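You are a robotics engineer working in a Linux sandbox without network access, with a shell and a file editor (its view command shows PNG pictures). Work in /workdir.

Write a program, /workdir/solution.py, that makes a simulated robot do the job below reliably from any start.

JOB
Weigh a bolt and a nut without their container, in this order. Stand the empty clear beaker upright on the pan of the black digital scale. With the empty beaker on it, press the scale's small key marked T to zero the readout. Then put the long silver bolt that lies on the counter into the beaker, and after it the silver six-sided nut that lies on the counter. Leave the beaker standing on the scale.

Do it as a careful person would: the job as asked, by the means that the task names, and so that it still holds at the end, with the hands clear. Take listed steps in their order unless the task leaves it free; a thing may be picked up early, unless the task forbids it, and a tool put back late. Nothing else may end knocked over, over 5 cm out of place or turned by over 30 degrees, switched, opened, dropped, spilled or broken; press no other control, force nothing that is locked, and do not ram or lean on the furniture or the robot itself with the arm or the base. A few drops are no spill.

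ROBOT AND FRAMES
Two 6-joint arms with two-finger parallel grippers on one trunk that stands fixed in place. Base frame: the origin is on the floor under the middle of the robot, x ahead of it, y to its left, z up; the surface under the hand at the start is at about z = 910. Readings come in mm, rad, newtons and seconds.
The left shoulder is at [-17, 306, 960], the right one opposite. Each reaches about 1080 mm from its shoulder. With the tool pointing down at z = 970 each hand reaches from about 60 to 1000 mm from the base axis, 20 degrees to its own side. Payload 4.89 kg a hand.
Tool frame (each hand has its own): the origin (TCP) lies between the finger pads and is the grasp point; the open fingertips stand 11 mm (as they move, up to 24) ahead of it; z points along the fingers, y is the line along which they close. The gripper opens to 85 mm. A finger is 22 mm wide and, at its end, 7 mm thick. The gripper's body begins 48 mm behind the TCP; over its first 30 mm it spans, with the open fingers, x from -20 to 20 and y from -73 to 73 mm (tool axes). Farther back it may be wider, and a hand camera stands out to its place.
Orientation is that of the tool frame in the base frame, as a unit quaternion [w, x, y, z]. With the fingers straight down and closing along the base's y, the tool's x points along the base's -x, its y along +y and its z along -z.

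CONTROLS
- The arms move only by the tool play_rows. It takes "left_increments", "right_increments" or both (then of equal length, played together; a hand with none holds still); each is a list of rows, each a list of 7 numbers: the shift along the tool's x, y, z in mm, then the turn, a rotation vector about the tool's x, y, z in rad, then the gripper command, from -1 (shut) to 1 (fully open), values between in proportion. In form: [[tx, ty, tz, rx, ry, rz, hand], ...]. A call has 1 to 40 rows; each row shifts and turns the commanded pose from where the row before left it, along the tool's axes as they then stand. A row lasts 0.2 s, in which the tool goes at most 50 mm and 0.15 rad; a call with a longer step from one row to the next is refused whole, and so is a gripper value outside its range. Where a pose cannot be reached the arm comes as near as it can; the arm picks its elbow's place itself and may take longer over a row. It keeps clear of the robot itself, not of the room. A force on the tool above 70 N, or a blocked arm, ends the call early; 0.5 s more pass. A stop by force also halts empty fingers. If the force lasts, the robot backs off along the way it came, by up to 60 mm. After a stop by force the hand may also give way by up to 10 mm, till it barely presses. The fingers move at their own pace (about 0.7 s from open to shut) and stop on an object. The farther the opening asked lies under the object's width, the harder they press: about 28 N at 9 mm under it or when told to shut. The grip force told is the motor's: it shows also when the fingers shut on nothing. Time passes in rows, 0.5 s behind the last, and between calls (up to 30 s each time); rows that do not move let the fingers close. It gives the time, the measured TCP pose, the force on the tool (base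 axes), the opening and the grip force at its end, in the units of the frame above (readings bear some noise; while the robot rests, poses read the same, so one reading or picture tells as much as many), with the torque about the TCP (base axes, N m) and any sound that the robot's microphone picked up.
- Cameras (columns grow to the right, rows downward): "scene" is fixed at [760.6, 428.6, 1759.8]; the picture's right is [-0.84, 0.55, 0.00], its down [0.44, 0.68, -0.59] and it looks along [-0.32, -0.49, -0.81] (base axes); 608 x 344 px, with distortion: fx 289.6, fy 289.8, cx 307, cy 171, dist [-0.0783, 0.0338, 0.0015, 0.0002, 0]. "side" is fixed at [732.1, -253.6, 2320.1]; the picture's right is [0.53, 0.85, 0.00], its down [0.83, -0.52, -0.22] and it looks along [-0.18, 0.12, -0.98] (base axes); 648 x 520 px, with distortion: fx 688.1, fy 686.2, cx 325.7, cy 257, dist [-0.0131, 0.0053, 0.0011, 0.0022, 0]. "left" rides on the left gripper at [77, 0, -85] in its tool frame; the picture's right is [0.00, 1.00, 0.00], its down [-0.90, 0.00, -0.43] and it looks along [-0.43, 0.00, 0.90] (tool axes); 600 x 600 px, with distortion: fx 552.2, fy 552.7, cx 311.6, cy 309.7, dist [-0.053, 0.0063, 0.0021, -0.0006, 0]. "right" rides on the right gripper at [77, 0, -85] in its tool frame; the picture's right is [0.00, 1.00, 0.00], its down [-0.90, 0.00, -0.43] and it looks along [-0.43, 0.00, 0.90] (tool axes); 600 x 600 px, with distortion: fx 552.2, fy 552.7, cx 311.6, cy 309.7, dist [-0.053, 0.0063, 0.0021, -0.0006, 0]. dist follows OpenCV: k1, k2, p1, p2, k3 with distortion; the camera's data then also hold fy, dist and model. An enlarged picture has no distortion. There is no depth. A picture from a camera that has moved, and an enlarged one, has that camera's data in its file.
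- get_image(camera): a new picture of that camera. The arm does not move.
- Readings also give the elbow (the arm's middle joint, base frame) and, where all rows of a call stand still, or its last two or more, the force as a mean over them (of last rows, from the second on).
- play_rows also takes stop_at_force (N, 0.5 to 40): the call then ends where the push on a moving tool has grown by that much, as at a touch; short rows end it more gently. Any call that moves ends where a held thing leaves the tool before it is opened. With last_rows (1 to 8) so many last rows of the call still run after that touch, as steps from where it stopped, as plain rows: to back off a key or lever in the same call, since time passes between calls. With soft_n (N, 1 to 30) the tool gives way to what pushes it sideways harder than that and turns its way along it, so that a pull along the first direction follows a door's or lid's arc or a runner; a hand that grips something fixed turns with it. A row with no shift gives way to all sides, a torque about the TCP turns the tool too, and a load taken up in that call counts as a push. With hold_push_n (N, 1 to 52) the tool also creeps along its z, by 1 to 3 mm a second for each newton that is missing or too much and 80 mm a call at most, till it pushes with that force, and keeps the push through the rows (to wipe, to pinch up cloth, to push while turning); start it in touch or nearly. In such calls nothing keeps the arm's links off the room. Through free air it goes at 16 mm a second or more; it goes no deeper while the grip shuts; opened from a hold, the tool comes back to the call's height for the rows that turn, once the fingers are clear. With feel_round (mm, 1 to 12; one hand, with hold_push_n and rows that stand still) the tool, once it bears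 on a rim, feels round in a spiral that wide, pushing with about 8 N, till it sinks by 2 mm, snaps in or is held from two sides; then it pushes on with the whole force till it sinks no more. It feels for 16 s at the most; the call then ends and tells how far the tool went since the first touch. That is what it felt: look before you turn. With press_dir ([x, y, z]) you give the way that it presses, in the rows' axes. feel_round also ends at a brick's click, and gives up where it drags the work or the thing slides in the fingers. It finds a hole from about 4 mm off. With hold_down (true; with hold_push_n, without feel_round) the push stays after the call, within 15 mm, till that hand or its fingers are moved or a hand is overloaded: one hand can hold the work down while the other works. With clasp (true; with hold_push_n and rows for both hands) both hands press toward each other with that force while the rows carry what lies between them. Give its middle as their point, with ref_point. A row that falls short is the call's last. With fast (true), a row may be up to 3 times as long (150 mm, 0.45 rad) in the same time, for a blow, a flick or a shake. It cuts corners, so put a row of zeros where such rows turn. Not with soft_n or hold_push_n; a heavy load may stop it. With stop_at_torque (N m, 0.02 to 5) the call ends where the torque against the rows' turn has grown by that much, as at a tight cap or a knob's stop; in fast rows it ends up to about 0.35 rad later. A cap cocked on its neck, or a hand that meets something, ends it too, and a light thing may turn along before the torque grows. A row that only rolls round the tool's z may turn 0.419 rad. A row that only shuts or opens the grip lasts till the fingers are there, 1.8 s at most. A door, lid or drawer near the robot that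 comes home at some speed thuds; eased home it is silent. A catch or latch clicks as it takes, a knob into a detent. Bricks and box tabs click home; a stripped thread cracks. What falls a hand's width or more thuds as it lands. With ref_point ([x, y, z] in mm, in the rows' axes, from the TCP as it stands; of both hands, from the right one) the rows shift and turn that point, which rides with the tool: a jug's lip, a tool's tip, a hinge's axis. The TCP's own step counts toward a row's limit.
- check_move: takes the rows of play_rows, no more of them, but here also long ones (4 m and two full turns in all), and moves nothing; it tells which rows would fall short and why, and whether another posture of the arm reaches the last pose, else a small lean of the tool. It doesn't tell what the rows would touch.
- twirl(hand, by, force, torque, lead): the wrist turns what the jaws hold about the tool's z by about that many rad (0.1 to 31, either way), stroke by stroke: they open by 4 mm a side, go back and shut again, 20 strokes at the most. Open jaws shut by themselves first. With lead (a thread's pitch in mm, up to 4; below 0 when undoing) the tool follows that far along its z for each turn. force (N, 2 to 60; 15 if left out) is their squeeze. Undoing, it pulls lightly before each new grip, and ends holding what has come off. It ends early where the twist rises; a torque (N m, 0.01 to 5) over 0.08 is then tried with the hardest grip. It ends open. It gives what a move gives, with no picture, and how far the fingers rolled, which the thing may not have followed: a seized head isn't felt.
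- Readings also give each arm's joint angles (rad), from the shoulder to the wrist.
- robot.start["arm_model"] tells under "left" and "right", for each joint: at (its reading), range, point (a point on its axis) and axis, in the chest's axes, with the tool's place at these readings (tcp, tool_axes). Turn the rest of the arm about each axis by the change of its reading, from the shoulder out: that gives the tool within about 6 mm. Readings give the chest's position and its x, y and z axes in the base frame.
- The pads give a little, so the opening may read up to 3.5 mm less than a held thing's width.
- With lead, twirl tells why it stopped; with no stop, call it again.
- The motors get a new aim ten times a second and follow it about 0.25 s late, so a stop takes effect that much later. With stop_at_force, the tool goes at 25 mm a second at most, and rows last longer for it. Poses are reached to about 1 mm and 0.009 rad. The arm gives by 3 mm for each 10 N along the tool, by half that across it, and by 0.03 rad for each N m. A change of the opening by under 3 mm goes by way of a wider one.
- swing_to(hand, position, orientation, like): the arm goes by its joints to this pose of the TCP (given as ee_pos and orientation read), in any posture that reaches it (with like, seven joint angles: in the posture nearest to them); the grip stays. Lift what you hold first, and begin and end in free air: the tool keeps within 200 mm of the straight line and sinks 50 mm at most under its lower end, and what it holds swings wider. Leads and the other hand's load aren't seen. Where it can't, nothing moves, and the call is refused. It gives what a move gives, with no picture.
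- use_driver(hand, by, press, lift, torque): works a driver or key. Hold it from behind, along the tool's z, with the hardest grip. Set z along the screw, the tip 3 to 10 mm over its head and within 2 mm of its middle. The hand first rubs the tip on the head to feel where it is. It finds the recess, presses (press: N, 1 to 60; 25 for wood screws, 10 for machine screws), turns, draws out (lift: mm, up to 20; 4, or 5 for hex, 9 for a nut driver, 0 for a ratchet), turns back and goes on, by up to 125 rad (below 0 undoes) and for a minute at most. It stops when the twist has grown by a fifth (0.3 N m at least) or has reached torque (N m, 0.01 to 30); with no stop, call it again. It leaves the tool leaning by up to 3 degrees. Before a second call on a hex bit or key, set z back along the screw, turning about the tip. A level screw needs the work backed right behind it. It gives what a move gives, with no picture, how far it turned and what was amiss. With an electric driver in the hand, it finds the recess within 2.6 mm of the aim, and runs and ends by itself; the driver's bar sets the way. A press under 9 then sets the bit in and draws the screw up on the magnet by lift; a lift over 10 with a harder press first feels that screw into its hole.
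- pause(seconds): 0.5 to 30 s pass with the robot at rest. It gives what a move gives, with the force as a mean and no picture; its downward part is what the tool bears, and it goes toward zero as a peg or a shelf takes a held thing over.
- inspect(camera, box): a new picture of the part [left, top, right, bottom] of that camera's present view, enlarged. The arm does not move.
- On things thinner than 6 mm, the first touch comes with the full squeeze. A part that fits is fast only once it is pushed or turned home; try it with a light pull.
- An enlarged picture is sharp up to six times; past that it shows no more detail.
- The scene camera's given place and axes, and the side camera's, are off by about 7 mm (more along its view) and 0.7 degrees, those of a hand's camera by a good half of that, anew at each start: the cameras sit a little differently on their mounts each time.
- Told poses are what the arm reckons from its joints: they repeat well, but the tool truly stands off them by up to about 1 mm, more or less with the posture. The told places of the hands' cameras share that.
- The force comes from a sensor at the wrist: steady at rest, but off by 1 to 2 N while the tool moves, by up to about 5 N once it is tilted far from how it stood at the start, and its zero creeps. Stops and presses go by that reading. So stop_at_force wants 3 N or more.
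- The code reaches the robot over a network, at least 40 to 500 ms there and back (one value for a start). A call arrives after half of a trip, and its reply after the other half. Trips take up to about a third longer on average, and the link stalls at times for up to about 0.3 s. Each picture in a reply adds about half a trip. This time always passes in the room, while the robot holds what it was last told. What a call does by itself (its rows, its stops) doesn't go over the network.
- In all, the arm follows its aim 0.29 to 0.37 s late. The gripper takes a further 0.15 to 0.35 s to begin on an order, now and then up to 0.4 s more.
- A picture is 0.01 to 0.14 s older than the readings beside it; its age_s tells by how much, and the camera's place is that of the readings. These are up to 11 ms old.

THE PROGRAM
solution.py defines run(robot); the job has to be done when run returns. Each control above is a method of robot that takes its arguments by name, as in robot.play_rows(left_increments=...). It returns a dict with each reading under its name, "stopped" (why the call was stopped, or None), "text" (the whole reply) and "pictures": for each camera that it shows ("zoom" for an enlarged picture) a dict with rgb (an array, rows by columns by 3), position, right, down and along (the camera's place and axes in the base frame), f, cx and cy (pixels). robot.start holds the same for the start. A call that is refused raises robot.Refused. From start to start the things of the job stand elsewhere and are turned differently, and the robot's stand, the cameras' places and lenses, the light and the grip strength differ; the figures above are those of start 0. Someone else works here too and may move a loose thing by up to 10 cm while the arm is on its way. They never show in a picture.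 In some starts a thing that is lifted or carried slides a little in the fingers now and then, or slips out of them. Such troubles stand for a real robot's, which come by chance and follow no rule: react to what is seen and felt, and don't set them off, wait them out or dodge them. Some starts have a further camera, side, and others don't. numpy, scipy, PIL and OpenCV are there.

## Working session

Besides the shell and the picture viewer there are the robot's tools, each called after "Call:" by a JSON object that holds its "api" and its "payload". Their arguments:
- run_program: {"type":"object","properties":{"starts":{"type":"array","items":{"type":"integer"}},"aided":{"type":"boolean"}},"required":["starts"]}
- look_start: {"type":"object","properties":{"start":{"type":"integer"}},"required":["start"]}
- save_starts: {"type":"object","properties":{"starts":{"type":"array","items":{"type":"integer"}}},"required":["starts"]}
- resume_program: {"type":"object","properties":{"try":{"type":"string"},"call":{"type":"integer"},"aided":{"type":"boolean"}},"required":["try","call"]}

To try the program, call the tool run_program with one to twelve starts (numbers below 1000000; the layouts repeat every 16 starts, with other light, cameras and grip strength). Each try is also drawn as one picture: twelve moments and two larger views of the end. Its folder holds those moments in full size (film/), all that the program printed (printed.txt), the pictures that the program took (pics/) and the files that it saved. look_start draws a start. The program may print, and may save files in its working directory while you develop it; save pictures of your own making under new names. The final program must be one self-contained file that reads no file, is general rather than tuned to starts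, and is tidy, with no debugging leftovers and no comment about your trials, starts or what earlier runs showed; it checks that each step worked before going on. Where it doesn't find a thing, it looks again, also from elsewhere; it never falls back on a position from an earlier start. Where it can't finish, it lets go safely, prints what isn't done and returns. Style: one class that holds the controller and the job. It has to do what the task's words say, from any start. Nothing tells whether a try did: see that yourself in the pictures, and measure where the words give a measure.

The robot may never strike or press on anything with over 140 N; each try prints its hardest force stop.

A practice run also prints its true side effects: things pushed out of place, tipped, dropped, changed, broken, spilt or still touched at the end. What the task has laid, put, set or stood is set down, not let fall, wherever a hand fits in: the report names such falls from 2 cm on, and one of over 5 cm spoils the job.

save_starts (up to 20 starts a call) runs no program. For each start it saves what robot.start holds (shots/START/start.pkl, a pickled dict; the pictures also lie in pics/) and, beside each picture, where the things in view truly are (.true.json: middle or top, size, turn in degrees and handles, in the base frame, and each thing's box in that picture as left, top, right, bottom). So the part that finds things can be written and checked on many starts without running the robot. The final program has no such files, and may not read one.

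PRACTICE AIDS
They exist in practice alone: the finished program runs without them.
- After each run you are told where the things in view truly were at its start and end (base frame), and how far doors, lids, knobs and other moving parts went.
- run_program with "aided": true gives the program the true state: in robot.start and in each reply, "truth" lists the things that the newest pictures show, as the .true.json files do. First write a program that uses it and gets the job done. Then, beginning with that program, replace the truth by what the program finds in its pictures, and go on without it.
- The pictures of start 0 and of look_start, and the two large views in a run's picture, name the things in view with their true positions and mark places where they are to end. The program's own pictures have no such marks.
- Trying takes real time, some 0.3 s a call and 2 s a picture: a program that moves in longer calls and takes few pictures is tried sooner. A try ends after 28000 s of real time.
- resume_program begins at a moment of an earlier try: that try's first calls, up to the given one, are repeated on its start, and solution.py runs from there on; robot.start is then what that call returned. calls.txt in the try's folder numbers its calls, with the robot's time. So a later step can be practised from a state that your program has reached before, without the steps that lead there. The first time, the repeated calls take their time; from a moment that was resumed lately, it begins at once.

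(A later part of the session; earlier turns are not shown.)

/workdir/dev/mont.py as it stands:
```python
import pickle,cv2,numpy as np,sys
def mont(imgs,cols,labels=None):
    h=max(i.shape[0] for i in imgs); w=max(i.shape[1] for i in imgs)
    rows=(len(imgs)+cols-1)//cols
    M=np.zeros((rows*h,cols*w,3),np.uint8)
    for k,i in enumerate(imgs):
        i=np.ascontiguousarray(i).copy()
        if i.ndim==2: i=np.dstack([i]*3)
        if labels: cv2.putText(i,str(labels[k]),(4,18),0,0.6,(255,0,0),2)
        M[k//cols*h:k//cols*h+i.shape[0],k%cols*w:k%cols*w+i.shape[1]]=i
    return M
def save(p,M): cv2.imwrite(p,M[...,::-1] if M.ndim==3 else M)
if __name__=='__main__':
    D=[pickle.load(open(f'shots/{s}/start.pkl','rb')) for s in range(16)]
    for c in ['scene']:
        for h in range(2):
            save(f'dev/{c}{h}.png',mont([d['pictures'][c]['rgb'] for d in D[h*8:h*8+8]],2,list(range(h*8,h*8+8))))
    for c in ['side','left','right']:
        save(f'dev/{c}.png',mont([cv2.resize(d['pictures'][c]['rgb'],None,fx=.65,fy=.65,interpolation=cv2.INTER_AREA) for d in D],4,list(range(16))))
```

Call:
{"api": "run_program", "payload": {"starts": [0,2,3,4,5,6,7,8,9,10,11,12], "aided": true}}

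```text
start 0: the program ran to its end; ended at 152 s after 90 calls; force stops 0; side effects: none; picture: runs/005_start0/film.png
truly, at the start (base frame, mm): lab beaker middle [537.0, -502.0, 957.0], turned 161.0 degrees; kitchen scale pan top [538.0, -54.0, 928.0], turned -90.0 degrees; kitchen scale tare button middle [434.0, -109.0, 929.0], slid to -0.0 (shut 0.0, open 2.0); 40 mm M5 bolt middle [670.0, 263.0, 914.0], turned -24.0 degrees; M8 nut middle [746.0, 126.0, 913.0], turned 134.0 degrees; kitchen scale middle [520.0, -54.0, 919.0], turned -90.0 degrees; black printer door middle [648.0, -542.0, 1132.0], turned to 0.0 degrees (shut 0.0, open 100.0); insulating tape middle [500.0, 276.0, 919.0], turned -90.0 degrees
truly, at the end (base frame, mm): lab beaker middle [542.0, -54.0, 975.0], turned 162.0 degrees; kitchen scale pan top [538.0, -54.0, 928.0], turned -90.0 degrees; kitchen scale tare button middle [434.0, -109.0, 929.0], slid to -0.0 (shut 0.0, open 2.0); 40 mm M5 bolt middle [535.0, -57.0, 934.0], turned 8.0 degrees; M8 nut middle [540.0, -41.0, 938.0], turned 179.0 degrees; kitchen scale middle [520.0, -54.0, 919.0], turned -90.0 degrees; insulating tape middle [500.0, 276.0, 919.0], turned -90.0 degrees; black printer door middle [648.0, -542.0, 1132.0], turned to 0.0 degrees (shut 0.0, open 100.0)
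truly, parts that move: kitchen scale tare button slides from 0 (shut) to 2 (open) mm: -0 at the start, -0 to 1.5 on the way, -0 at the end; black printer door turns from 0 (shut) to 100 (open) degrees: 0 at the start, 0 to 0 on the way, 0 at the end; small carton right flap turns from 0 (shut) to 150 (open) degrees: -0 at the start, -0 to -0 on the way, -0 at the end; small carton left flap turns from 0 (shut) to 150 (open) degrees: -0 at the start, -0 to -0 on the way, -0 at the end; black printer head slides from -70 (shut) to 100 (open) mm: -0 at the start, -0 to -0 on the way, -0 at the end

start 2: the program ran to its end; ended at 126 s after 90 calls; force stops 0; side effects: none; picture: runs/005_start2/film.png
truly, at the start (base frame, mm): lab beaker middle [588.0, -285.0, 957.0], turned 179.0 degrees; kitchen scale pan top [703.0, 50.0, 928.0], turned -90.0 degrees; kitchen scale tare button middle [599.0, -5.0, 929.0], slid to -0.0 (shut 0.0, open 2.0); 40 mm M5 bolt middle [456.0, 142.0, 914.0], turned 40.0 degrees; M8 nut middle [787.0, 215.0, 913.0], turned -112.0 degrees; black printer door middle [648.0, -492.0, 1132.0], turned to 0.0 degrees (shut 0.0, open 100.0); black printer head middle [770.0, -476.0, 1240.0], slid to -0.0 (shut -70.0, open 100.0)
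truly, at the end (base frame, mm): lab beaker middle [705.0, 51.0, 975.0], turned 179.0 degrees; kitchen scale pan top [703.0, 50.0, 928.0], turned -90.0 degrees; kitchen scale tare button middle [599.0, -5.0, 929.0], slid to -0.0 (shut 0.0, open 2.0); 40 mm M5 bolt middle [687.0, 56.0, 935.0], turned -107.0 degrees; M8 nut middle [703.0, 50.0, 935.0], turned -120.0 degrees; kitchen scale middle [685.0, 50.0, 919.0], turned -90.0 degrees; black printer door middle [648.0, -492.0, 1132.0], turned to 0.0 degrees (shut 0.0, open 100.0); insulating tape middle [665.0, 380.0, 919.0], turned -90.0 degrees
truly, parts that move: kitchen scale tare button slides from 0 (shut) to 2 (open) mm: -0 at the start, -0 to 1.4 on the way, -0 at the end; black printer door turns from 0 (shut) to 100 (open) degrees: 0 at the start, 0 to 0 on the way, 0 at the end; black printer head slides from -70 (shut) to 100 (open) mm: -0 at the start, -0 to -0 on the way, -0 at the end; small carton right flap turns from 0 (shut) to 150 (open) degrees: -0 at the start, -0 to -0 on the way, -0 at the end; small carton left flap turns from 0 (shut) to 150 (open) degrees: -0 at the start, -0 to -0 on the way, -0 at the end

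start 3: the program ran to its end; ended at 135 s after 90 calls; force stops 0; side effects: none; picture: runs/005_start3/film.png
truly, at the start (base frame, mm): lab beaker middle [500.0, -443.0, 957.0], turned 69.0 degrees; kitchen scale pan top [538.0, -133.0, 928.0], turned -90.0 degrees; kitchen scale tare button middle [434.0, -188.0, 929.0], slid to -0.0 (shut 0.0, open 2.0); 40 mm M5 bolt middle [459.0, 288.0, 914.0], turned 40.0 degrees; M8 nut middle [701.0, 166.0, 913.0], turned -113.0 degrees; insulating tape middle [500.0, 197.0, 919.0], turned -90.0 degrees; kitchen scale middle [520.0, -133.0, 919.0], turned -90.0 degrees
truly, at the end (base frame, mm): lab beaker middle [538.0, -135.0, 975.0], turned 68.0 degrees; kitchen scale pan top [538.0, -133.0, 928.0], turned -90.0 degrees; kitchen scale tare button middle [434.0, -188.0, 929.0], slid to -0.0 (shut 0.0, open 2.0); 40 mm M5 bolt middle [424.0, 382.0, 914.0], turned 44.0 degrees; M8 nut middle [538.0, -133.0, 935.0], turned -120.0 degrees; kitchen scale middle [520.0, -133.0, 919.0], turned -90.0 degrees; insulating tape middle [500.0, 197.0, 919.0], turned -90.0 degrees; black printer door middle [648.0, -542.0, 1132.0], turned to 0.0 degrees (shut 0.0, open 100.0)
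truly, parts that move: kitchen scale tare button slides from 0 (shut) to 2 (open) mm: -0 at the start, -0 to 1.5 on the way, -0 at the end; small carton right flap turns from 0 (shut) to 150 (open) degrees: -0 at the start, -0 to -0 on the way, -0 at the end; small carton left flap turns from 0 (shut) to 150 (open) degrees: -0 at the start, -0 to -0 on the way, -0 at the end; black printer door turns from 0 (shut) to 100 (open) degrees: 0 at the start, 0 to 0 on the way, 0 at the end; black printer head slides from -70 (shut) to 100 (open) mm: -0 at the start, -0 to -0 on the way, -0 at the end

start 4: the program ran to its end; ended at 170 s after 90 calls; force stops 0; side effects: none; picture: runs/005_start4/film.png
truly, at the start (base frame, mm): lab beaker middle [601.0, -174.0, 957.0], turned 175.0 degrees; kitchen scale pan top [538.0, 141.0, 928.0], turned -90.0 degrees; kitchen scale tare button middle [434.0, 86.0, 929.0], slid to -0.0 (shut 0.0, open 2.0); 40 mm M5 bolt middle [414.0, 493.0, 914.0], turned -105.0 degrees; M8 nut middle [658.0, 157.0, 913.0], turned -168.0 degrees; kitchen scale middle [520.0, 141.0, 919.0], turned -90.0 degrees
truly, at the end (base frame, mm): lab beaker middle [539.0, 140.0, 975.0], turned 175.0 degrees; kitchen scale pan top [538.0, 141.0, 928.0], turned -90.0 degrees; kitchen scale tare button middle [434.0, 86.0, 929.0], slid to -0.0 (shut 0.0, open 2.0); 40 mm M5 bolt middle [415.0, 493.0, 914.0], turned -106.0 degrees; M8 nut middle [658.0, 157.0, 913.0], turned -168.0 degrees; kitchen scale middle [520.0, 141.0, 919.0], turned -90.0 degrees; insulating tape middle [500.0, 471.0, 919.0], turned -90.0 degrees; black printer door middle [648.0, -592.0, 1132.0], turned to 0.0 degrees (shut 0.0, open 100.0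)
truly, parts that move: kitchen scale tare button slides from 0 (shut) to 2 (open) mm: -0 at the start, -0 to 1.5 on the way, -0 at the end; small carton right flap turns from 0 (shut) to 150 (open) degrees: -0 at the start, -0 to -0 on the way, -0 at the end; small carton left flap turns from 0 (shut) to 150 (open) degrees: -0 at the start, -0 to -0 on the way, -0 at the end; black printer door turns from 0 (shut) to 100 (open) degrees: 0 at the start, 0 to 0 on the way, 0 at the end; large carton right flap turns from 0 (shut) to 150 (open) degrees: -0 at the start, -0 to -0 on the way, -0 at the end

start 5: the program ran to its end; ended at 136 s after 90 calls; force stops 0; side effects: none; picture: runs/005_start5/film.png
truly, at the start (base frame, mm): lab beaker middle [445.0, -146.0, 957.0], turned -102.0 degrees; kitchen scale pan top [538.0, 3.0, 928.0], turned -90.0 degrees; kitchen scale tare button middle [434.0, -52.0, 929.0], slid to -0.0 (shut 0.0, open 2.0); 40 mm M5 bolt middle [582.0, 282.0, 914.0], turned -141.0 degrees; M8 nut middle [621.0, 405.0, 913.0], turned 102.0 degrees; insulating tape middle [500.0, 333.0, 919.0], turned -90.0 degrees; kitchen scale middle [520.0, 3.0, 919.0], turned -90.0 degrees
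truly, at the end (base frame, mm): lab beaker middle [488.0, -169.0, 957.0], turned -84.0 degrees; kitchen scale pan top [538.0, 3.0, 928.0], turned -90.0 degrees; kitchen scale tare button middle [434.0, -52.0, 929.0], slid to -0.0 (shut 0.0, open 2.0); 40 mm M5 bolt middle [546.0, 8.0, 931.0], turned 176.0 degrees; M8 nut middle [549.0, -16.0, 931.0], turned 60.0 degrees; kitchen scale middle [520.0, 3.0, 919.0], turned -90.0 degrees; insulating tape middle [500.0, 333.0, 919.0], turned -90.0 degrees; black printer door middle [648.0, -592.0, 1132.0], turned to 0.0 degrees (shut 0.0, open 100.0)
truly, parts that move: kitchen scale tare button slides from 0 (shut) to 2 (open) mm: -0 at the start, -0 to 1.4 on the way, -0 at the end; small carton right flap turns from 0 (shut) to 150 (open) degrees: -0 at the start, -0 to -0 on the way, -0 at the end; small carton left flap turns from 0 (shut) to 150 (open) degrees: -0 at the start, -0 to -0 on the way, -0 at the end; black printer door turns from 0 (shut) to 100 (open) degrees: 0 at the start, 0 to 0 on the way, 0 at the end

start 6: the program ran to its end; ended at 128 s after 90 calls; force stops 0; side effects: scale was pushed out of place; picture: runs/005_start6/film.png
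truly, at the start (base frame, mm): lab beaker middle [454.0, -357.0, 957.0], turned 2.0 degrees; kitchen scale pan top [466.0, 0.0, 928.0], turned -90.0 degrees; kitchen scale tare button middle [362.0, -55.0, 929.0], slid to -0.0 (shut 0.0, open 2.0); 40 mm M5 bolt middle [365.0, 120.0, 914.0], turned 6.0 degrees; M8 nut middle [420.0, 218.0, 913.0], turned 98.0 degrees; black printer door middle [648.0, -542.0, 1132.0], turned to 0.0 degrees (shut 0.0, open 100.0); kitchen scale middle [448.0, 0.0, 919.0], turned -90.0 degrees; insulating tape middle [428.0, 330.0, 919.0], turned -90.0 degrees
truly, at the end (base frame, mm): lab beaker middle [465.0, -2.0, 957.0], turned -2.0 degrees; kitchen scale pan top [458.0, 118.0, 928.0], turned -76.0 degrees; kitchen scale tare button middle [370.0, 40.0, 929.0], slid to -0.0 (shut 0.0, open 2.0); 40 mm M5 bolt middle [349.0, 170.0, 914.0], turned 15.0 degrees; M8 nut middle [420.0, 218.0, 913.0], turned 98.0 degrees; kitchen scale middle [440.0, 114.0, 919.0], turned -76.0 degrees; insulating tape middle [428.0, 330.0, 919.0], turned -90.0 degrees; black printer door middle [648.0, -542.0, 1132.0], turned to 0.0 degrees (shut 0.0, open 100.0)
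truly, parts that move: kitchen scale tare button slides from 0 (shut) to 2 (open) mm: -0 at the start, -0 to -0 on the way, -0 at the end; black printer door turns from 0 (shut) to 100 (open) degrees: 0 at the start, 0 to 0 on the way, 0 at the end; small carton right flap turns from 0 (shut) to 150 (open) degrees: -0 at the start, -0 to -0 on the way, -0 at the end; small carton left flap turns from 0 (shut) to 150 (open) degrees: -0 at the start, -0 to -0 on the way, -0 at the end

start 7: the program ran to its end; ended at 134 s after 90 calls; force stops 0; side effects: none; picture: runs/005_start7/film.png
truly, at the start (base frame, mm): lab beaker middle [570.0, -544.0, 957.0], turned -139.0 degrees; kitchen scale pan top [538.0, -108.0, 928.0], turned -90.0 degrees; kitchen scale tare button middle [434.0, -163.0, 929.0], slid to -0.0 (shut 0.0, open 2.0); 40 mm M5 bolt middle [515.0, 17.0, 914.0], turned -2.0 degrees; M8 nut middle [735.0, 80.0, 913.0], turned 130.0 degrees; kitchen scale middle [520.0, -108.0, 919.0], turned -90.0 degrees; insulating tape middle [500.0, 222.0, 919.0], turned -90.0 degrees; black printer door middle [648.0, -592.0, 1132.0], turned to 0.0 degrees (shut 0.0, open 100.0)
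truly, at the end (base frame, mm): lab beaker middle [539.0, -107.0, 975.0], turned -138.0 degrees; kitchen scale pan top [538.0, -108.0, 928.0], turned -90.0 degrees; kitchen scale tare button middle [434.0, -163.0, 929.0], slid to -0.0 (shut 0.0, open 2.0); 40 mm M5 bolt middle [499.0, 74.0, 914.0], turned -23.0 degrees; M8 nut middle [538.0, -109.0, 935.0], turned 120.0 degrees; kitchen scale middle [520.0, -108.0, 919.0], turned -90.0 degrees; insulating tape middle [500.0, 222.0, 919.0], turned -90.0 degrees; black printer door middle [648.0, -592.0, 1132.0], turned to 0.0 degrees (shut 0.0, open 100.0)
truly, parts that move: kitchen scale tare button slides from 0 (shut) to 2 (open) mm: -0 at the start, -0 to 1.5 on the way, -0 at the end; black printer door turns from 0 (shut) to 100 (open) degrees: 0 at the start, 0 to 0 on the way, 0 at the end; small carton right flap turns from 0 (shut) to 150 (open) degrees: -0 at the start, -0 to -0 on the way, -0 at the end; small carton left flap turns from 0 (shut) to 150 (open) degrees: -0 at the start, -0 to -0 on the way, -0 at the end; black printer head slides from -70 (shut) to 100 (open) mm: -0 at the start, -0 to -0 on the way, -0 at the end

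start 8: the program ran to its end; ended at 145 s after 90 calls; force stops 0; side effects: none; picture: runs/005_start8/film.png
truly, at the start (base frame, mm): lab beaker middle [486.0, -498.0, 957.0], turned 67.0 degrees; kitchen scale pan top [632.0, -50.0, 928.0], turned -90.0 degrees; kitchen scale tare button middle [528.0, -105.0, 929.0], slid to -0.0 (shut 0.0, open 2.0); 40 mm M5 bolt middle [371.0, 49.0, 914.0], turned 144.0 degrees; M8 nut middle [806.0, 335.0, 913.0], turned 13.0 degrees
truly, at the end (base frame, mm): lab beaker middle [632.0, -51.0, 975.0], turned 67.0 degrees; kitchen scale pan top [632.0, -50.0, 928.0], turned -90.0 degrees; kitchen scale tare button middle [528.0, -105.0, 929.0], slid to -0.0 (shut 0.0, open 2.0); 40 mm M5 bolt middle [621.0, -46.0, 935.0], turned -110.0 degrees; M8 nut middle [633.0, -50.0, 935.0], turned 0.0 degrees; kitchen scale middle [614.0, -50.0, 919.0], turned -90.0 degrees; insulating tape middle [594.0, 280.0, 919.0], turned -90.0 degrees; black printer door middle [648.0, -592.0, 1132.0], turned to 0.0 degrees (shut 0.0, open 100.0)
truly, parts that move: kitchen scale tare button slides from 0 (shut) to 2 (open) mm: -0 at the start, -0 to 1.5 on the way, -0 at the end; small carton right flap turns from 0 (shut) to 150 (open) degrees: -0 at the start, -0 to -0 on the way, -0 at the end; small carton left flap turns from 0 (shut) to 150 (open) degrees: -0 at the start, -0 to -0 on the way, -0 at the end; black printer door turns from 0 (shut) to 100 (open) degrees: 0 at the start, 0 to 0 on the way, 0 at the end; black printer head slides from -70 (shut) to 100 (open) mm: -0 at the start, -0 to -0 on the way, -0 at the end

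start 9: the program ran to its end; ended at 150 s after 90 calls; force stops 0; side effects: none; picture: runs/005_start9/film.png
truly, at the start (base frame, mm): lab beaker middle [493.0, -613.0, 957.0], turned 119.0 degrees; kitchen scale pan top [538.0, -169.0, 928.0], turned -90.0 degrees; kitchen scale tare button middle [434.0, -224.0, 929.0], slid to -0.0 (shut 0.0, open 2.0); 40 mm M5 bolt middle [463.0, 55.0, 914.0], turned 143.0 degrees; M8 nut middle [782.0, 89.0, 913.0], turned 45.0 degrees; kitchen scale middle [520.0, -169.0, 919.0], turned -90.0 degrees; insulating tape middle [500.0, 161.0, 919.0], turned -90.0 degrees; black printer door middle [648.0, -542.0, 1132.0], turned to 0.0 degrees (shut 0.0, open 100.0)
truly, at the end (base frame, mm): lab beaker middle [537.0, -225.0, 975.0], turned 129.0 degrees; kitchen scale pan top [538.0, -169.0, 928.0], turned -90.0 degrees; kitchen scale tare button middle [434.0, -224.0, 929.0], slid to -0.0 (shut 0.0, open 2.0); 40 mm M5 bolt middle [490.0, 3.0, 913.0], turned 150.0 degrees; M8 nut middle [710.0, 6.0, 916.0], turned -10.0 degrees; kitchen scale middle [520.0, -169.0, 919.0], turned -90.0 degrees; insulating tape middle [500.0, 161.0, 919.0], turned -90.0 degrees; black printer door middle [648.0, -542.0, 1132.0], turned to 0.0 degrees (shut 0.0, open 100.0)
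truly, parts that move: kitchen scale tare button slides from 0 (shut) to 2 (open) mm: -0 at the start, -0 to 1.5 on the way, -0 at the end; black printer door turns from 0 (shut) to 100 (open) degrees: 0 at the start, 0 to 0 on the way, 0 at the end; small carton right flap turns from 0 (shut) to 150 (open) degrees: -0 at the start, -0 to -0 on the way, -0 at the end; small carton left flap turns from 0 (shut) to 150 (open) degrees: -0 at the start, -0 to -0 on the way, -0 at the end; black printer head slides from -70 (shut) to 100 (open) mm: -0 at the start, -0 to -0 on the way, -0 at the end

start 10: the program ran to its end; ended at 133 s after 90 calls; force stops 0; side effects: none; picture: runs/005_start10/film.png
truly, at the start (base frame, mm): lab beaker middle [593.0, -270.0, 957.0], turned 71.0 degrees; kitchen scale pan top [689.0, 0.0, 928.0], turned -90.0 degrees; kitchen scale tare button middle [585.0, -55.0, 929.0], slid to -0.0 (shut 0.0, open 2.0); 40 mm M5 bolt middle [357.0, 229.0, 914.0], turned 83.0 degrees; M8 nut middle [879.0, 79.0, 913.0], turned 74.0 degrees
truly, at the end (base frame, mm): lab beaker middle [667.0, -6.0, 975.0], turned 69.0 degrees; kitchen scale pan top [689.0, 0.0, 928.0], turned -90.0 degrees; kitchen scale tare button middle [585.0, -55.0, 929.0], slid to -0.0 (shut 0.0, open 2.0); 40 mm M5 bolt middle [662.0, -7.0, 935.0], turned -17.0 degrees; M8 nut middle [690.0, 2.0, 935.0], turned 55.0 degrees; kitchen scale middle [671.0, 0.0, 919.0], turned -90.0 degrees; insulating tape middle [651.0, 330.0, 919.0], turned -90.0 degrees; black printer door middle [648.0, -542.0, 1132.0], turned to 0.0 degrees (shut 0.0, open 100.0)
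truly, parts that move: kitchen scale tare button slides from 0 (shut) to 2 (open) mm: -0 at the start, -0 to 1.4 on the way, -0 at the end; small carton right flap turns from 0 (shut) to 150 (open) degrees: -0 at the start, -0 to -0 on the way, -0 at the end; small carton left flap turns from 0 (shut) to 150 (open) degrees: -0 at the start, -0 to -0 on the way, -0 at the end; black printer door turns from 0 (shut) to 100 (open) degrees: 0 at the start, 0 to 0 on the way, 0 at the end; black printer head slides from -70 (shut) to 100 (open) mm: -0 at the start, -0 to -0 on the way, -0 at the end

start 11: the program ran to its end; ended at 140 s after 90 calls; force stops 0; side effects: none; picture: runs/005_start11/film.png
truly, at the start (base frame, mm): lab beaker middle [439.0, -621.0, 957.0], turned -43.0 degrees; kitchen scale pan top [538.0, -220.0, 928.0], turned -90.0 degrees; kitchen scale tare button middle [434.0, -275.0, 929.0], slid to -0.0 (shut 0.0, open 2.0); 40 mm M5 bolt middle [600.0, -24.0, 914.0], turned 112.0 degrees; M8 nut middle [415.0, -111.0, 913.0], turned -67.0 degrees; insulating tape middle [500.0, 110.0, 919.0], turned -90.0 degrees; kitchen scale middle [520.0, -220.0, 919.0], turned -90.0 degrees
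truly, at the end (base frame, mm): lab beaker middle [478.0, -648.0, 957.0], turned -28.0 degrees; kitchen scale pan top [538.0, -220.0, 928.0], turned -90.0 degrees; kitchen scale tare button middle [434.0, -276.0, 929.0], slid to -0.0 (shut 0.0, open 2.0); 40 mm M5 bolt middle [559.0, -216.0, 931.0], turned -134.0 degrees; M8 nut middle [415.0, -111.0, 913.0], turned -67.0 degrees; kitchen scale middle [520.0, -220.0, 919.0], turned -90.0 degrees; insulating tape middle [500.0, 110.0, 919.0], turned -90.0 degrees; black printer door middle [648.0, -592.0, 1132.0], turned to 0.0 degrees (shut 0.0, open 100.0)
truly, parts that move: kitchen scale tare button slides from 0 (shut) to 2 (open) mm: -0 at the start, -0 to 1.5 on the way, -0 at the end; small carton right flap turns from 0 (shut) to 150 (open) degrees: -0 at the start, -0 to -0 on the way, -0 at the end; small carton left flap turns from 0 (shut) to 150 (open) degrees: -0 at the start, -0 to -0 on the way, -0 at the end; black printer door turns from 0 (shut) to 100 (open) degrees: 0 at the start, 0 to 0 on the way, 0 at the end; black printer head slides from -70 (shut) to 100 (open) mm: -0 at the start, -0 to -0 on the way, -0 at the end

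start 12: the program ran to its end; ended at 126 s after 90 calls; force stops 0; side effects: none; picture: runs/005_start12/film.png
truly, at the start (base frame, mm): lab beaker middle [421.0, -146.0, 957.0], turned -96.0 degrees; kitchen scale pan top [538.0, 125.0, 928.0], turned -90.0 degrees; kitchen scale tare button middle [434.0, 70.0, 929.0], slid to -0.0 (shut 0.0, open 2.0); 40 mm M5 bolt middle [647.0, 282.0, 914.0], turned -138.0 degrees; M8 nut middle [690.0, 440.0, 913.0], turned 148.0 degrees; insulating tape middle [500.0, 455.0, 919.0], turned -90.0 degrees; small carton right flap middle [540.0, 633.0, 1020.0], turned to -0.0 degrees (shut 0.0, open 150.0); kitchen scale middle [520.0, 125.0, 919.0], turned -90.0 degrees; small carton middle [540.0, 685.0, 964.0], turned -90.0 degrees
truly, at the end (base frame, mm): lab beaker middle [538.0, 126.0, 975.0], turned -97.0 degrees; kitchen scale pan top [538.0, 125.0, 928.0], turned -90.0 degrees; kitchen scale tare button middle [434.0, 70.0, 929.0], slid to -0.0 (shut 0.0, open 2.0); 40 mm M5 bolt middle [536.0, 120.0, 935.0], turned 145.0 degrees; M8 nut middle [542.0, 134.0, 935.0], turned 93.0 degrees; kitchen scale middle [520.0, 125.0, 919.0], turned -90.0 degrees; insulating tape middle [500.0, 455.0, 919.0], turned -90.0 degrees; black printer door middle [648.0, -542.0, 1132.0], turned to 0.0 degrees (shut 0.0, open 100.0)
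truly, parts that move: kitchen scale tare button slides from 0 (shut) to 2 (open) mm: -0 at the start, -0 to 1.5 on the way, -0 at the end; small carton right flap turns from 0 (shut) to 150 (open) degrees: -0 at the start, -0 to -0 on the way, -0 at the end; small carton left flap turns from 0 (shut) to 150 (open) degrees: -0 at the start, -0 to -0 on the way, -0 at the end; black printer door turns from 0 (shut) to 100 (open) degrees: 0 at the start, 0 to 0 on the way, 0 at the end; black printer head slides from -70 (shut) to 100 (open) mm: -0 at the start, -0 to -0 on the way, -0 at the end
```

```bash
cd /workdir; cat > dev/short.sh <<'E'
grep -v '^$' $1 | sed -E 's/ rot \[[^]]*\]//; s/ pics \[\]//; s/ stopped None//; s/\(.* hand\): the force on the tool changed.*/FORCE/; s/ err \[[^]]*\]//; s/move //; s/ +/ /g' | cut -c1-220
E
echo "== 3"; bash dev/short.sh runs/005_start3/printed.txt | grep -B3 -A2 "TRUE 40" | head -12
echo "== 5"; bash dev/short.sh runs/005_start5/printed.txt | sed -n 8,19p
echo "== 6"; bash dev/short.sh runs/005_start6/printed.txt | sed -n 8,26p
echo "== 7"; bash dev/short.sh runs/005_start7/printed.txt | grep -B3 -A2 "TRUE 40" | head -12
echo "== 9"; bash dev/short.sh runs/005_start9/printed.txt | grep -B1 -E "TRUE|HEARD|left the|leaves"
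echo "== 10"; bash dev/short.sh runs/005_start10/printed.txt | grep -B1 -E "TRUE|HEARD|left the|leaves" | head -40
echo "== 11"; bash dev/short.sh runs/005_start11/printed.txt | sed -n 8,15p
```

```text
== 3
t=73.4 left to [ 459. 288. 1080.] F [0.3, 0.4, 0.1] w 85.1
t=75.5 left to [ 459. 288. 1060.] F [0.3, 0.5, 0.5] w 85.1
t=77.3 grip left 30 -> 30.0 f 0.0 F [-0.2, -0.2, 0.3] pos [458.6, 288.0, 1060.0]
 TRUE 40 mm M5 bolt ([452.0, 304.0, 914.0], 42.0, 0)
t=78.5 left to [459. 288. 975.] F [0.6, 0.3, 0.3] w 30.0
 TRUE 40 mm M5 bolt ([439.0, 342.0, 914.0], 46.0, 0)
 TRUE 40 mm M5 bolt ([424.0, 382.0, 914.0], 44.0, 0)
t=80.0 left to [439. 342. 965.] F [0.2, -0.7, -0.1] w 30.0
t=81.6 left to [439. 342. 944.] F [-0.2, 0.0, 0.2] w 30.0
== 5
t=22.7 right to [ 424.6 -148. 1130. ] F [-0.5, 0.2, -0.7] w 85.3
 TRUE lab beaker ([456.0, -195.0, 957.0], -102.0, 0)
t=24.4 right to [ 444.6 -148. 1050. ] F [-0.8, 0.2, 0.2] w 85.3
 TRUE lab beaker ([459.0, -205.0, 957.0], -102.0, 0)
 TRUE lab beaker ([462.0, -219.0, 957.0], -103.0, 0)
t=25.9 right to [ 458.6 -207. 1030. ] F [-0.8, 0.3, 0.2] w 85.3
 TRUE lab beaker ([462.0, -219.0, 958.0], -103.0, 0)
t=27.7 right to [ 458.6 -207. 980. ] F [-0.2, 0.3, 0.9] w 85.3 stopped stopped in row 3 FORCE
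 TRUE lab beaker ([461.0, -219.0, 958.0], -103.0, 0)
 TRUE lab beaker ([462.0, -212.0, 957.0], -103.0, 0)
t=30.3 grip right 61 -> 63.7 f 7.9 F [0.2, -2.4, 17.0] pos [459.9, -207.5, 1022.8]
t=31.5 right to [ 458.6 -207. 1013. ] F [0.3, -2.0, 37.7] w 66.2
== 6
t=21.9 right to [ 436. -356.9 1130. ] F [0.0, -0.1, 0.7] w 85.2
 TRUE lab beaker ([422.0, -398.0, 957.0], 0.0, 0)
t=23.4 right to [ 456. -356.9 1050. ] F [-0.1, -0.5, 0.4] w 85.2
 TRUE lab beaker ([417.0, -404.0, 957.0], 0.0, 0)
t=24.9 right to [ 419. -404. 1030.] F [-0.3, -0.3, 0.9] w 85.2
t=27.8 right to [ 419. -404. 980.] F [0.3, -0.7, 1.1] w 85.2
 TRUE lab beaker ([417.0, -405.0, 957.0], -1.0, 0)
t=29.6 grip right 61 -> 70.0 f 16.4 F [0.6, -0.9, 1.3] pos [419.6, -404.7, 979.2]
 TRUE lab beaker ([416.0, -403.0, 991.0], -1.0, 0)
t=31.2 right to [ 419. -404. 1013.] F [0.1, -0.8, -0.8] w 70.0
 TRUE lab beaker ([463.0, -1.0, 960.0], -1.0, 3)
 TRUE 40 mm M5 bolt ([349.0, 170.0, 914.0], 15.0, 0)
 TRUE kitchen scale ([440.0, 114.0, 919.0], -76.0, 0)
t=35.8 right to [ 466. 0. 1013.] F [0.6, -3.0, 0.7] w 70.8
 TRUE lab beaker ([463.0, -1.0, 959.0], -1.0, 3)
t=37.4 right to [ 4.648e+02 -1.000e-01 9.900e+02] F [-0.2, -1.1, 1.3] w 70.8 stopped stopped in row 4 FORCE
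 TRUE lab beaker ([465.0, -2.0, 957.0], -2.0, 0)
t=38.9 grip right 85 -> 85.2 f 0.0 F [-0.8, -0.3, 0.9] pos [465.0, -0.8, 1012.0]
t=40.1 right to [ 4.65e+02 -8.00e-01 1.06e+03] F [0.0, -0.7, 0.1] w 85.2
== 7
t=78.2 left to [ 515. 17. 1060.] F [-0.1, 0.4, 0.7] w 85.3
t=79.8 grip left 30 -> 30.0 f 0.0 F [-0.3, 0.4, 0.2] pos [515.4, 17.5, 1060.6]
t=81.0 left to [515. 17. 975.] F [0.1, 0.7, 0.4] w 30.0
 TRUE 40 mm M5 bolt ([501.0, 68.0, 914.0], -22.0, 0)
t=82.4 left to [515. 17. 965.] F [0.0, 0.3, 0.0] w 30.0
 TRUE 40 mm M5 bolt ([499.0, 74.0, 914.0], -23.0, 0)
t=84.1 left to [515. 17. 944.] F [0.0, 0.3, 0.1] w 30.0
t=86.7 left to [515. 17. 928.] F [0.2, 0.3, 0.8] w 30.0 stopped stopped in row 10 FORCE
== 9
t=34.2 grip right 61 -> 70.1 f 35.1 F [-0.3, 0.4, 0.2] pos [491.4, -611.0, 979.9]
 TRUE lab beaker ([494.0, -613.0, 990.0], 119.0, 1)
t=35.8 right to [ 492. -611.3 1013. ] F [-0.5, 0.1, -1.6] w 70.1
 TRUE lab beaker ([540.0, -170.0, 991.0], 115.0, 4)
t=40.7 right to [ 538. -169. 1013.] F [-0.8, -0.2, -1.6] w 69.6
 TRUE lab beaker ([541.0, -170.0, 977.0], 115.0, 4)
t=44.3 right to [ 538.6 -168.7 990. ] F [-0.2, 0.0, 0.3] w 69.6 stopped stopped in row 12 FORCE
 TRUE lab beaker ([542.0, -170.0, 975.0], 115.0, 0)
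--
t=55.0 right to [ 434. -224. 965.] F [-0.9, 0.8, -0.3] w 0.0
 HEARD click
--
t=95.7 left to [463. 55. 935.7] F [-0.2, 0.0, -0.5] w 30.1
 TRUE 40 mm M5 bolt ([463.0, 55.0, 914.0], 142.0, 21)
t=97.4 grip left 0 -> 6.7 f 41.8 F [0.2, 0.0, 0.3] pos [462.8, 54.7, 936.2]
 TRUE 40 mm M5 bolt ([463.0, 56.0, 1037.0], 142.0, 22)
t=99.3 left to [ 463. 55. 1060.] F [0.1, -0.2, -0.8] w 6.7
 TRUE 40 mm M5 bolt ([490.0, 3.0, 913.0], 150.0, 120)
t=102.1 left to [ 538. -169. 1060.] F [0.3, -0.6, -0.1] w 0.0 stopped stopped in row 9 (left hand): the held thing left the tool; the commanded pose is now the measured one
 TRUE lab beaker ([544.0, -178.0, 975.0], 117.0, 0)
t=105.3 left to [ 538. -169. 1006.] F [0.2, -0.5, -1.0] w 0.0 stopped stopped in row 6 FORCE
 TRUE lab beaker ([544.0, -180.0, 975.0], 117.0, 0)
t=107.0 grip left 12 -> 12.0 f 0.1 F [-0.1, -0.3, -0.5] pos [524.1, -126.0, 1037.4]
 TRUE lab beaker ([548.0, -192.0, 975.0], 118.0, 0)
--
t=129.1 grip left 0 -> 12.8 f 42.9 F [0.2, -0.4, -0.8] pos [782.3, 89.0, 936.0]
 TRUE M8 nut ([782.0, 89.0, 1037.0], 45.0, 1)
t=131.1 left to [ 782. 89. 1060.] F [-0.8, -0.5, -0.5] w 12.8
 HEARD thud
 TRUE M8 nut ([710.0, 6.0, 916.0], -10.0, 90)
t=134.4 left to [ 538. -169. 1060.] F [-0.4, -1.1, -1.1] w 0.0 stopped stopped in row 11 (left hand): the held thing left the tool; the commanded pose is now the measured one
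 TRUE lab beaker ([537.0, -216.0, 975.0], 129.0, 0)
t=142.2 left to [ 538. -169. 1006.] F [0.0, -0.5, -0.5] w 0.0 stopped stopped in row 17 FORCE
 TRUE lab beaker ([537.0, -224.0, 975.0], 129.0, 0)
t=143.7 grip left 20 -> 20.0 f 0.1 F [-0.1, 0.0, -0.6] pos [542.6, -163.5, 1008.8]
 TRUE lab beaker ([537.0, -225.0, 975.0], 129.0, 0)
== 10
t=27.9 right to [ 593.7 -268.1 980. ] F [0.8, 0.0, 1.0] w 85.2
 TRUE lab beaker ([593.0, -269.0, 957.0], 71.0, 0)
t=29.8 grip right 61 -> 70.4 f 29.2 F [0.1, 0.1, 1.0] pos [594.0, -267.9, 980.7]
 TRUE lab beaker ([593.0, -269.0, 989.0], 71.0, 0)
t=31.4 right to [ 593.7 -268.1 1013. ] F [0.5, -0.4, -1.1] w 70.4
 TRUE lab beaker ([687.0, -1.0, 989.0], 71.0, 0)
t=34.9 right to [ 689. 0. 1013.] F [0.0, 0.1, -0.5] w 70.4
 TRUE lab beaker ([687.0, -1.0, 976.0], 71.0, 0)
t=38.2 right to [ 6.881e+02 -5.000e-01 9.900e+02] F [0.3, 0.1, 0.8] w 70.4 stopped stopped in row 12 FORCE
 TRUE lab beaker ([687.0, -1.0, 975.0], 71.0, 0)
--
t=48.5 right to [585. -55. 965.] F [0.3, 0.4, 0.5] w 0.0
 HEARD click
--
t=86.8 left to [357. 229. 935.] F [0.1, -0.3, 0.3] w 30.4
 TRUE 40 mm M5 bolt ([358.0, 229.0, 914.0], 82.0, 15)
t=88.5 grip left 0 -> 6.8 f 34.7 F [0.9, 0.2, 1.5] pos [356.5, 229.4, 936.2]
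 TRUE 40 mm M5 bolt ([357.0, 228.0, 1037.0], 82.0, 18)
t=90.3 left to [ 357. 229. 1060.] F [0.1, -0.1, -0.7] w 6.8
 TRUE 40 mm M5 bolt ([690.0, 0.0, 1037.0], -1.0, 18)
t=94.8 left to [ 689. 0. 1060.] F [-0.2, -0.2, 0.1] w 6.8
 TRUE 40 mm M5 bolt ([690.0, 0.0, 983.0], -1.0, 18)
t=98.1 left to [ 689. 0. 1006.] F [0.1, -0.2, 0.3] w 6.8
 TRUE 40 mm M5 bolt ([686.0, 2.0, 935.0], -7.0, 120)
--
t=120.3 grip left 0 -> 12.8 f 34.7 F [0.6, 0.0, 0.6] pos [878.5, 78.8, 935.5]
 TRUE M8 nut ([878.0, 80.0, 956.0], 74.0, 0)
t=121.6 left to [ 879. 79. 1060.] F [0.6, 0.1, -0.3] w 12.8
 TRUE lab beaker ([667.0, -6.0, 975.0], 69.0, 0)
 TRUE 40 mm M5 bolt ([662.0, -3.0, 935.0], -9.0, 120)
 TRUE M8 nut ([689.0, 0.0, 1039.0], 61.0, 1)
t=124.5 left to [ 689. 0. 1060.] F [0.9, 0.0, 0.1] w 12.8
 TRUE lab beaker ([667.0, -6.0, 976.0], 69.0, 0)
 TRUE M8 nut ([689.0, 0.0, 1025.0], 61.0, 1)
t=126.4 left to [ 689. 0. 1006.] F [-0.4, 0.1, 1.1] w 12.8 stopped stopped in row 3 FORCE
 TRUE lab beaker ([667.0, -6.0, 975.0], 69.0, 0)
 TRUE 40 mm M5 bolt ([662.0, -7.0, 935.0], -17.0, 120)
 TRUE M8 nut ([690.0, 2.0, 935.0], 55.0, 0)
== 11
t=24.0 right to [ 420.5 -622.4 1130. ] F [0.1, 0.8, 0.0] w 85.3
 TRUE lab beaker ([440.0, -649.0, 957.0], -43.0, 0)
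t=25.7 right to [ 440.5 -622.4 1050. ] F [0.0, 0.1, 0.4] w 85.3
 TRUE lab beaker ([442.0, -679.0, 958.0], -43.0, 0)
 TRUE lab beaker ([444.0, -709.0, 957.0], -43.0, 0)
t=27.3 right to [ 443.5 -680.4 1030. ] F [0.0, 0.2, 0.3] w 85.3
t=30.2 right to [ 443.5 -680.4 980. ] F [0.1, -0.4, 0.5] w 85.3
t=32.0 grip right 61 -> 61.1 f 0.1 F [-0.1, -0.3, 0.4] pos [443.9, -680.9, 979.0]
```

```bash
cd /workdir && cat > dev/data.py <<'E'
import pickle,glob,cv2,numpy as np,sys
sys.path.insert(0,'dev'); sys.path.insert(0,'.')
from mont import mont,save
def logs(pat='005_*'):
    for d in sorted(glob.glob('runs/'+pat),key=lambda d:int(d.split('start')[1])):
        L=pickle.load(open(d+'/log.pkl','rb'))
        for e in L: e['pic']['rgb']=cv2.imdecode(e['pic']['rgb'],1)
        yield int(d.split('start')[1]),L
def start(s): return pickle.load(open(f'shots/{s}/start.pkl','rb'))
E
cat > dev/a1.py <<'E'
from data import *
from scipy.spatial.transform import Rotation as Rot
np.set_printoptions(precision=4,suppress=True,linewidth=200)
for s,L in logs():
    for h in('left','right'):
        P=[];A=[]
        for e in L:
            if e['cam']!=h: continue
            p,R=e['pose'];c=e['pic']
            P.append(R.T@(c['position']-p)); A.append(R.T@np.c_[c['right'],c['down'],c['along']])
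        r=Rot.from_matrix(np.array(A)); m=r.mean()
        print(s,h,np.mean(P,0).round(1),np.std(P,0).round(2),m.as_matrix()[:,2],(m.inv()*r).as_rotvec().std(0),c['f'],c['cx'],c['cy'],c['dist'])
E
python3 dev/a1.py; cat > dev/a2.py <<'E'
from data import *
I=[];lab=[]
for s,L in logs():
    for e in L:
        if e['tag']=='survey' and e['cam']=='left' and e['pose'][0][1]>300: I.append(cv2.resize(e['pic']['rgb'],None,fx=.66,fy=.66,interpolation=cv2.INTER_AREA)); lab.append(s)
save('dev/m.png',mont(I,4,lab))
E
python3 dev/a2.py
```

```text
0 left [ 76.4   0.6 -83.9] [0.46 0.34 0.37] [-0.4312  0.0002  0.9023] [0.0013 0.0013 0.0012] 552.2 311.6 309.7 [-0.053   0.0063  0.0021 -0.0006  0.    ]
0 right [ 77.1   0.6 -84.9] [0.38 0.35 0.34] [-0.4308 -0.0006  0.9024] [0.0011 0.0021 0.0014] 552.2 311.6 309.7 [-0.053   0.0063  0.0021 -0.0006  0.    ]
2 left [ 76.8  -0.8 -83.8] [0.51 0.28 0.36] [-0.43    0.0014  0.9028] [0.0016 0.0014 0.0011] 552.2 311.6 309.7 [-0.053   0.0063  0.0021 -0.0006  0.    ]
2 right [ 76.2  -0.6 -85. ] [0.39 0.28 0.31] [-0.43    0.0008  0.9028] [0.0013 0.0014 0.001 ] 552.2 311.6 309.7 [-0.053   0.0063  0.0021 -0.0006  0.    ]
3 left [ 76.8   0.6 -84. ] [0.44 0.3  0.37] [-0.431  -0.0001  0.9024] [0.0009 0.001  0.0009] 552.2 311.6 309.7 [-0.053   0.0063  0.0021 -0.0006  0.    ]
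3 right [ 77.4   0.2 -85. ] [0.32 0.31 0.25] [-0.4308 -0.0002  0.9025] [0.0011 0.0015 0.0008] 552.2 311.6 309.7 [-0.053   0.0063  0.0021 -0.0006  0.    ]
4 left [ 77.5  -0.1 -84. ] [0.26 0.47 0.19] [-0.4297 -0.0018  0.903 ] [0.0022 0.0016 0.001 ] 552.2 311.6 309.7 [-0.053   0.0063  0.0021 -0.0006  0.    ]
4 right [ 77.   -0.7 -84.9] [0.38 0.37 0.28] [-0.4299 -0.002   0.9029] [0.0012 0.0019 0.0009] 552.2 311.6 309.7 [-0.053   0.0063  0.0021 -0.0006  0.    ]
5 left [ 77.2   0.6 -83.9] [0.43 0.3  0.36] [-0.4307  0.001   0.9025] [0.0017 0.0017 0.0009] 552.2 311.6 309.7 [-0.053   0.0063  0.0021 -0.0006  0.    ]
5 right [ 77.5  -0.2 -85. ] [0.38 0.42 0.3 ] [-0.4307  0.0003  0.9025] [0.0011 0.0021 0.0012] 552.2 311.6 309.7 [-0.053   0.0063  0.0021 -0.0006  0.    ]
6 left [ 76.2  -0.6 -83.9] [0.3  0.29 0.17] [-0.4299 -0.0006  0.9029] [0.0009 0.0013 0.0015] 552.2 311.6 309.7 [-0.053   0.0063  0.0021 -0.0006  0.    ]
6 right [ 76.1  -0.  -85. ] [0.19 0.31 0.26] [-0.4297 -0.0004  0.903 ] [0.0008 0.0017 0.001 ] 552.2 311.6 309.7 [-0.053   0.0063  0.0021 -0.0006  0.    ]
7 left [ 76.7   0.7 -84. ] [0.31 0.37 0.21] [-0.4306  0.0015  0.9025] [0.0013 0.0016 0.0008] 552.2 311.6 309.7 [-0.053   0.0063  0.0021 -0.0006  0.    ]
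7 right [ 77.4   0.6 -84.9] [0.29 0.36 0.16] [-0.4307  0.0004  0.9025] [0.0007 0.0014 0.0007] 552.2 311.6 309.7 [-0.053   0.0063  0.0021 -0.0006  0.    ]
8 left [ 76.4  -0.6 -84. ] [0.27 0.4  0.28] [-0.4301 -0.0012  0.9028] [0.0016 0.0013 0.0008] 552.2 311.6 309.7 [-0.053   0.0063  0.0021 -0.0006  0.    ]
8 right [ 76.2  -0.1 -84.9] [0.18 0.24 0.25] [-0.4298 -0.0019  0.9029] [0.001  0.0014 0.0009] 552.2 311.6 309.7 [-0.053   0.0063  0.0021 -0.0006  0.    ]
9 left [ 77.5  -0.3 -84. ] [0.3  0.55 0.36] [-0.431   0.0008  0.9024] [0.0011 0.002  0.0016] 552.2 311.6 309.7 [-0.053   0.0063  0.0021 -0.0006  0.    ]
9 right [ 77.1  -0.5 -84.9] [0.39 0.23 0.18] [-0.4306 -0.0002  0.9025] [0.0009 0.0015 0.0009] 552.2 311.6 309.7 [-0.053   0.0063  0.0021 -0.0006  0.    ]
10 left [ 77.4   0.3 -84. ] [0.33 0.43 0.28] [-0.4287  0.0016  0.9034] [0.0016 0.0015 0.0009] 552.2 311.6 309.7 [-0.053   0.0063  0.0021 -0.0006  0.    ]
10 right [ 77.3  -0.4 -84.8] [0.25 0.39 0.27] [-0.4284  0.0015  0.9036] [0.0008 0.0015 0.0007] 552.2 311.6 309.7 [-0.053   0.0063  0.0021 -0.0006  0.    ]
11 left [ 76.9  -0.8 -84. ] [0.44 0.37 0.21] [-0.4295  0.      0.9031] [0.0012 0.0019 0.0012] 552.2 311.6 309.7 [-0.053   0.0063  0.0021 -0.0006  0.    ]
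11 right [ 76.3  -0.6 -84.9] [0.33 0.32 0.16] [-0.4294  0.0003  0.9031] [0.0015 0.0013 0.0008] 552.2 311.6 309.7 [-0.053   0.0063  0.0021 -0.0006  0.    ]
12 left [ 76.8  -0.5 -84.1] [0.35 0.29 0.26] [-0.431   0.0007  0.9024] [0.0006 0.0009 0.0006] 552.2 311.6 309.7 [-0.053   0.0063  0.0021 -0.0006  0.    ]
12 right [ 76.3  -0.3 -84.8] [0.3  0.25 0.25] [-0.4311  0.0007  0.9023] [0.0014 0.0013 0.0008] 552.2 311.6 309.7 [-0.053   0.0063  0.0021 -0.0006  0.    ]
```

View /workdir/dev/m.png

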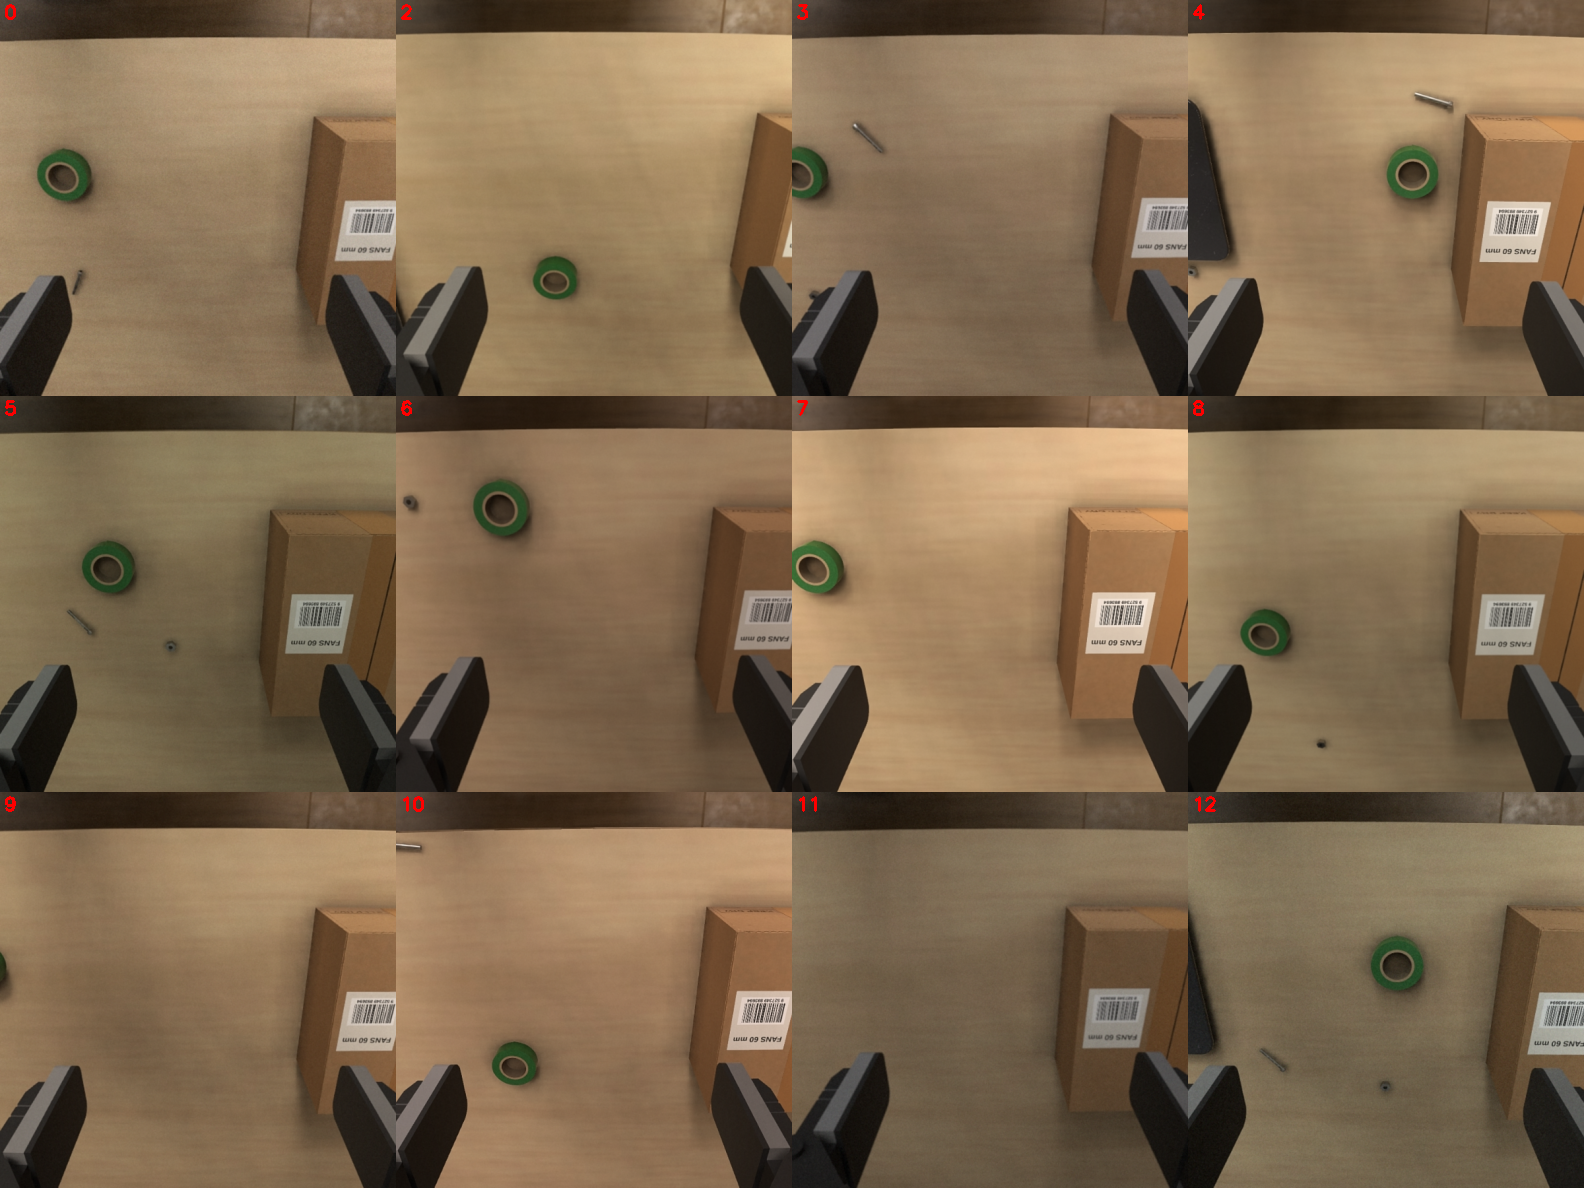

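```bash
cd /workdir && cat >> dev/data.py <<'E'
def ortho(c,centre,half,res,z):
    X,Y=np.meshgrid(np.arange(-half,half,res)+centre[0],np.arange(-half,half,res)+centre[1])
    P=np.dstack([X,Y,X*0+z]).reshape(-1,3)-c['position']
    Q=P@np.c_[c['right'],c['down'],c['along']]
    K=np.array([[c['f'],0,c['cx']],[0,c['fy'],c['cy']],[0,0,1]])
    uv=cv2.projectPoints(Q,np.zeros(3),np.zeros(3),K,c['dist'])[0].reshape(*X.shape,2).astype('f4')
    return cv2.remap(c['rgb'],uv,None,cv2.INTER_CUBIC)
def bk(T):
    o=T['lab beaker']; a=np.radians(o['yaw']); return np.array(o['centre'])+2*np.array([np.cos(a),np.sin(a),0])
E
cat > dev/a2.py <<'E'
from data import *
I=[];lab=[]
for s,L in logs():
    if s not in (0,2,3,7,8,12): continue
    for tag in ('beaker','held','onscale','over5','over13'):
        e=[e for e in L if e['tag']==tag][-1 if tag in('beaker','held') else 0]
        b=bk(e['truth'])
        I.append(ortho(e['pic'],b,55,.4,b[2]+47)); lab.append(f'{s} {tag}')
save('dev/m.png',mont(I,5,lab))
E
python3 dev/a2.py
```

```text
(no output)
```

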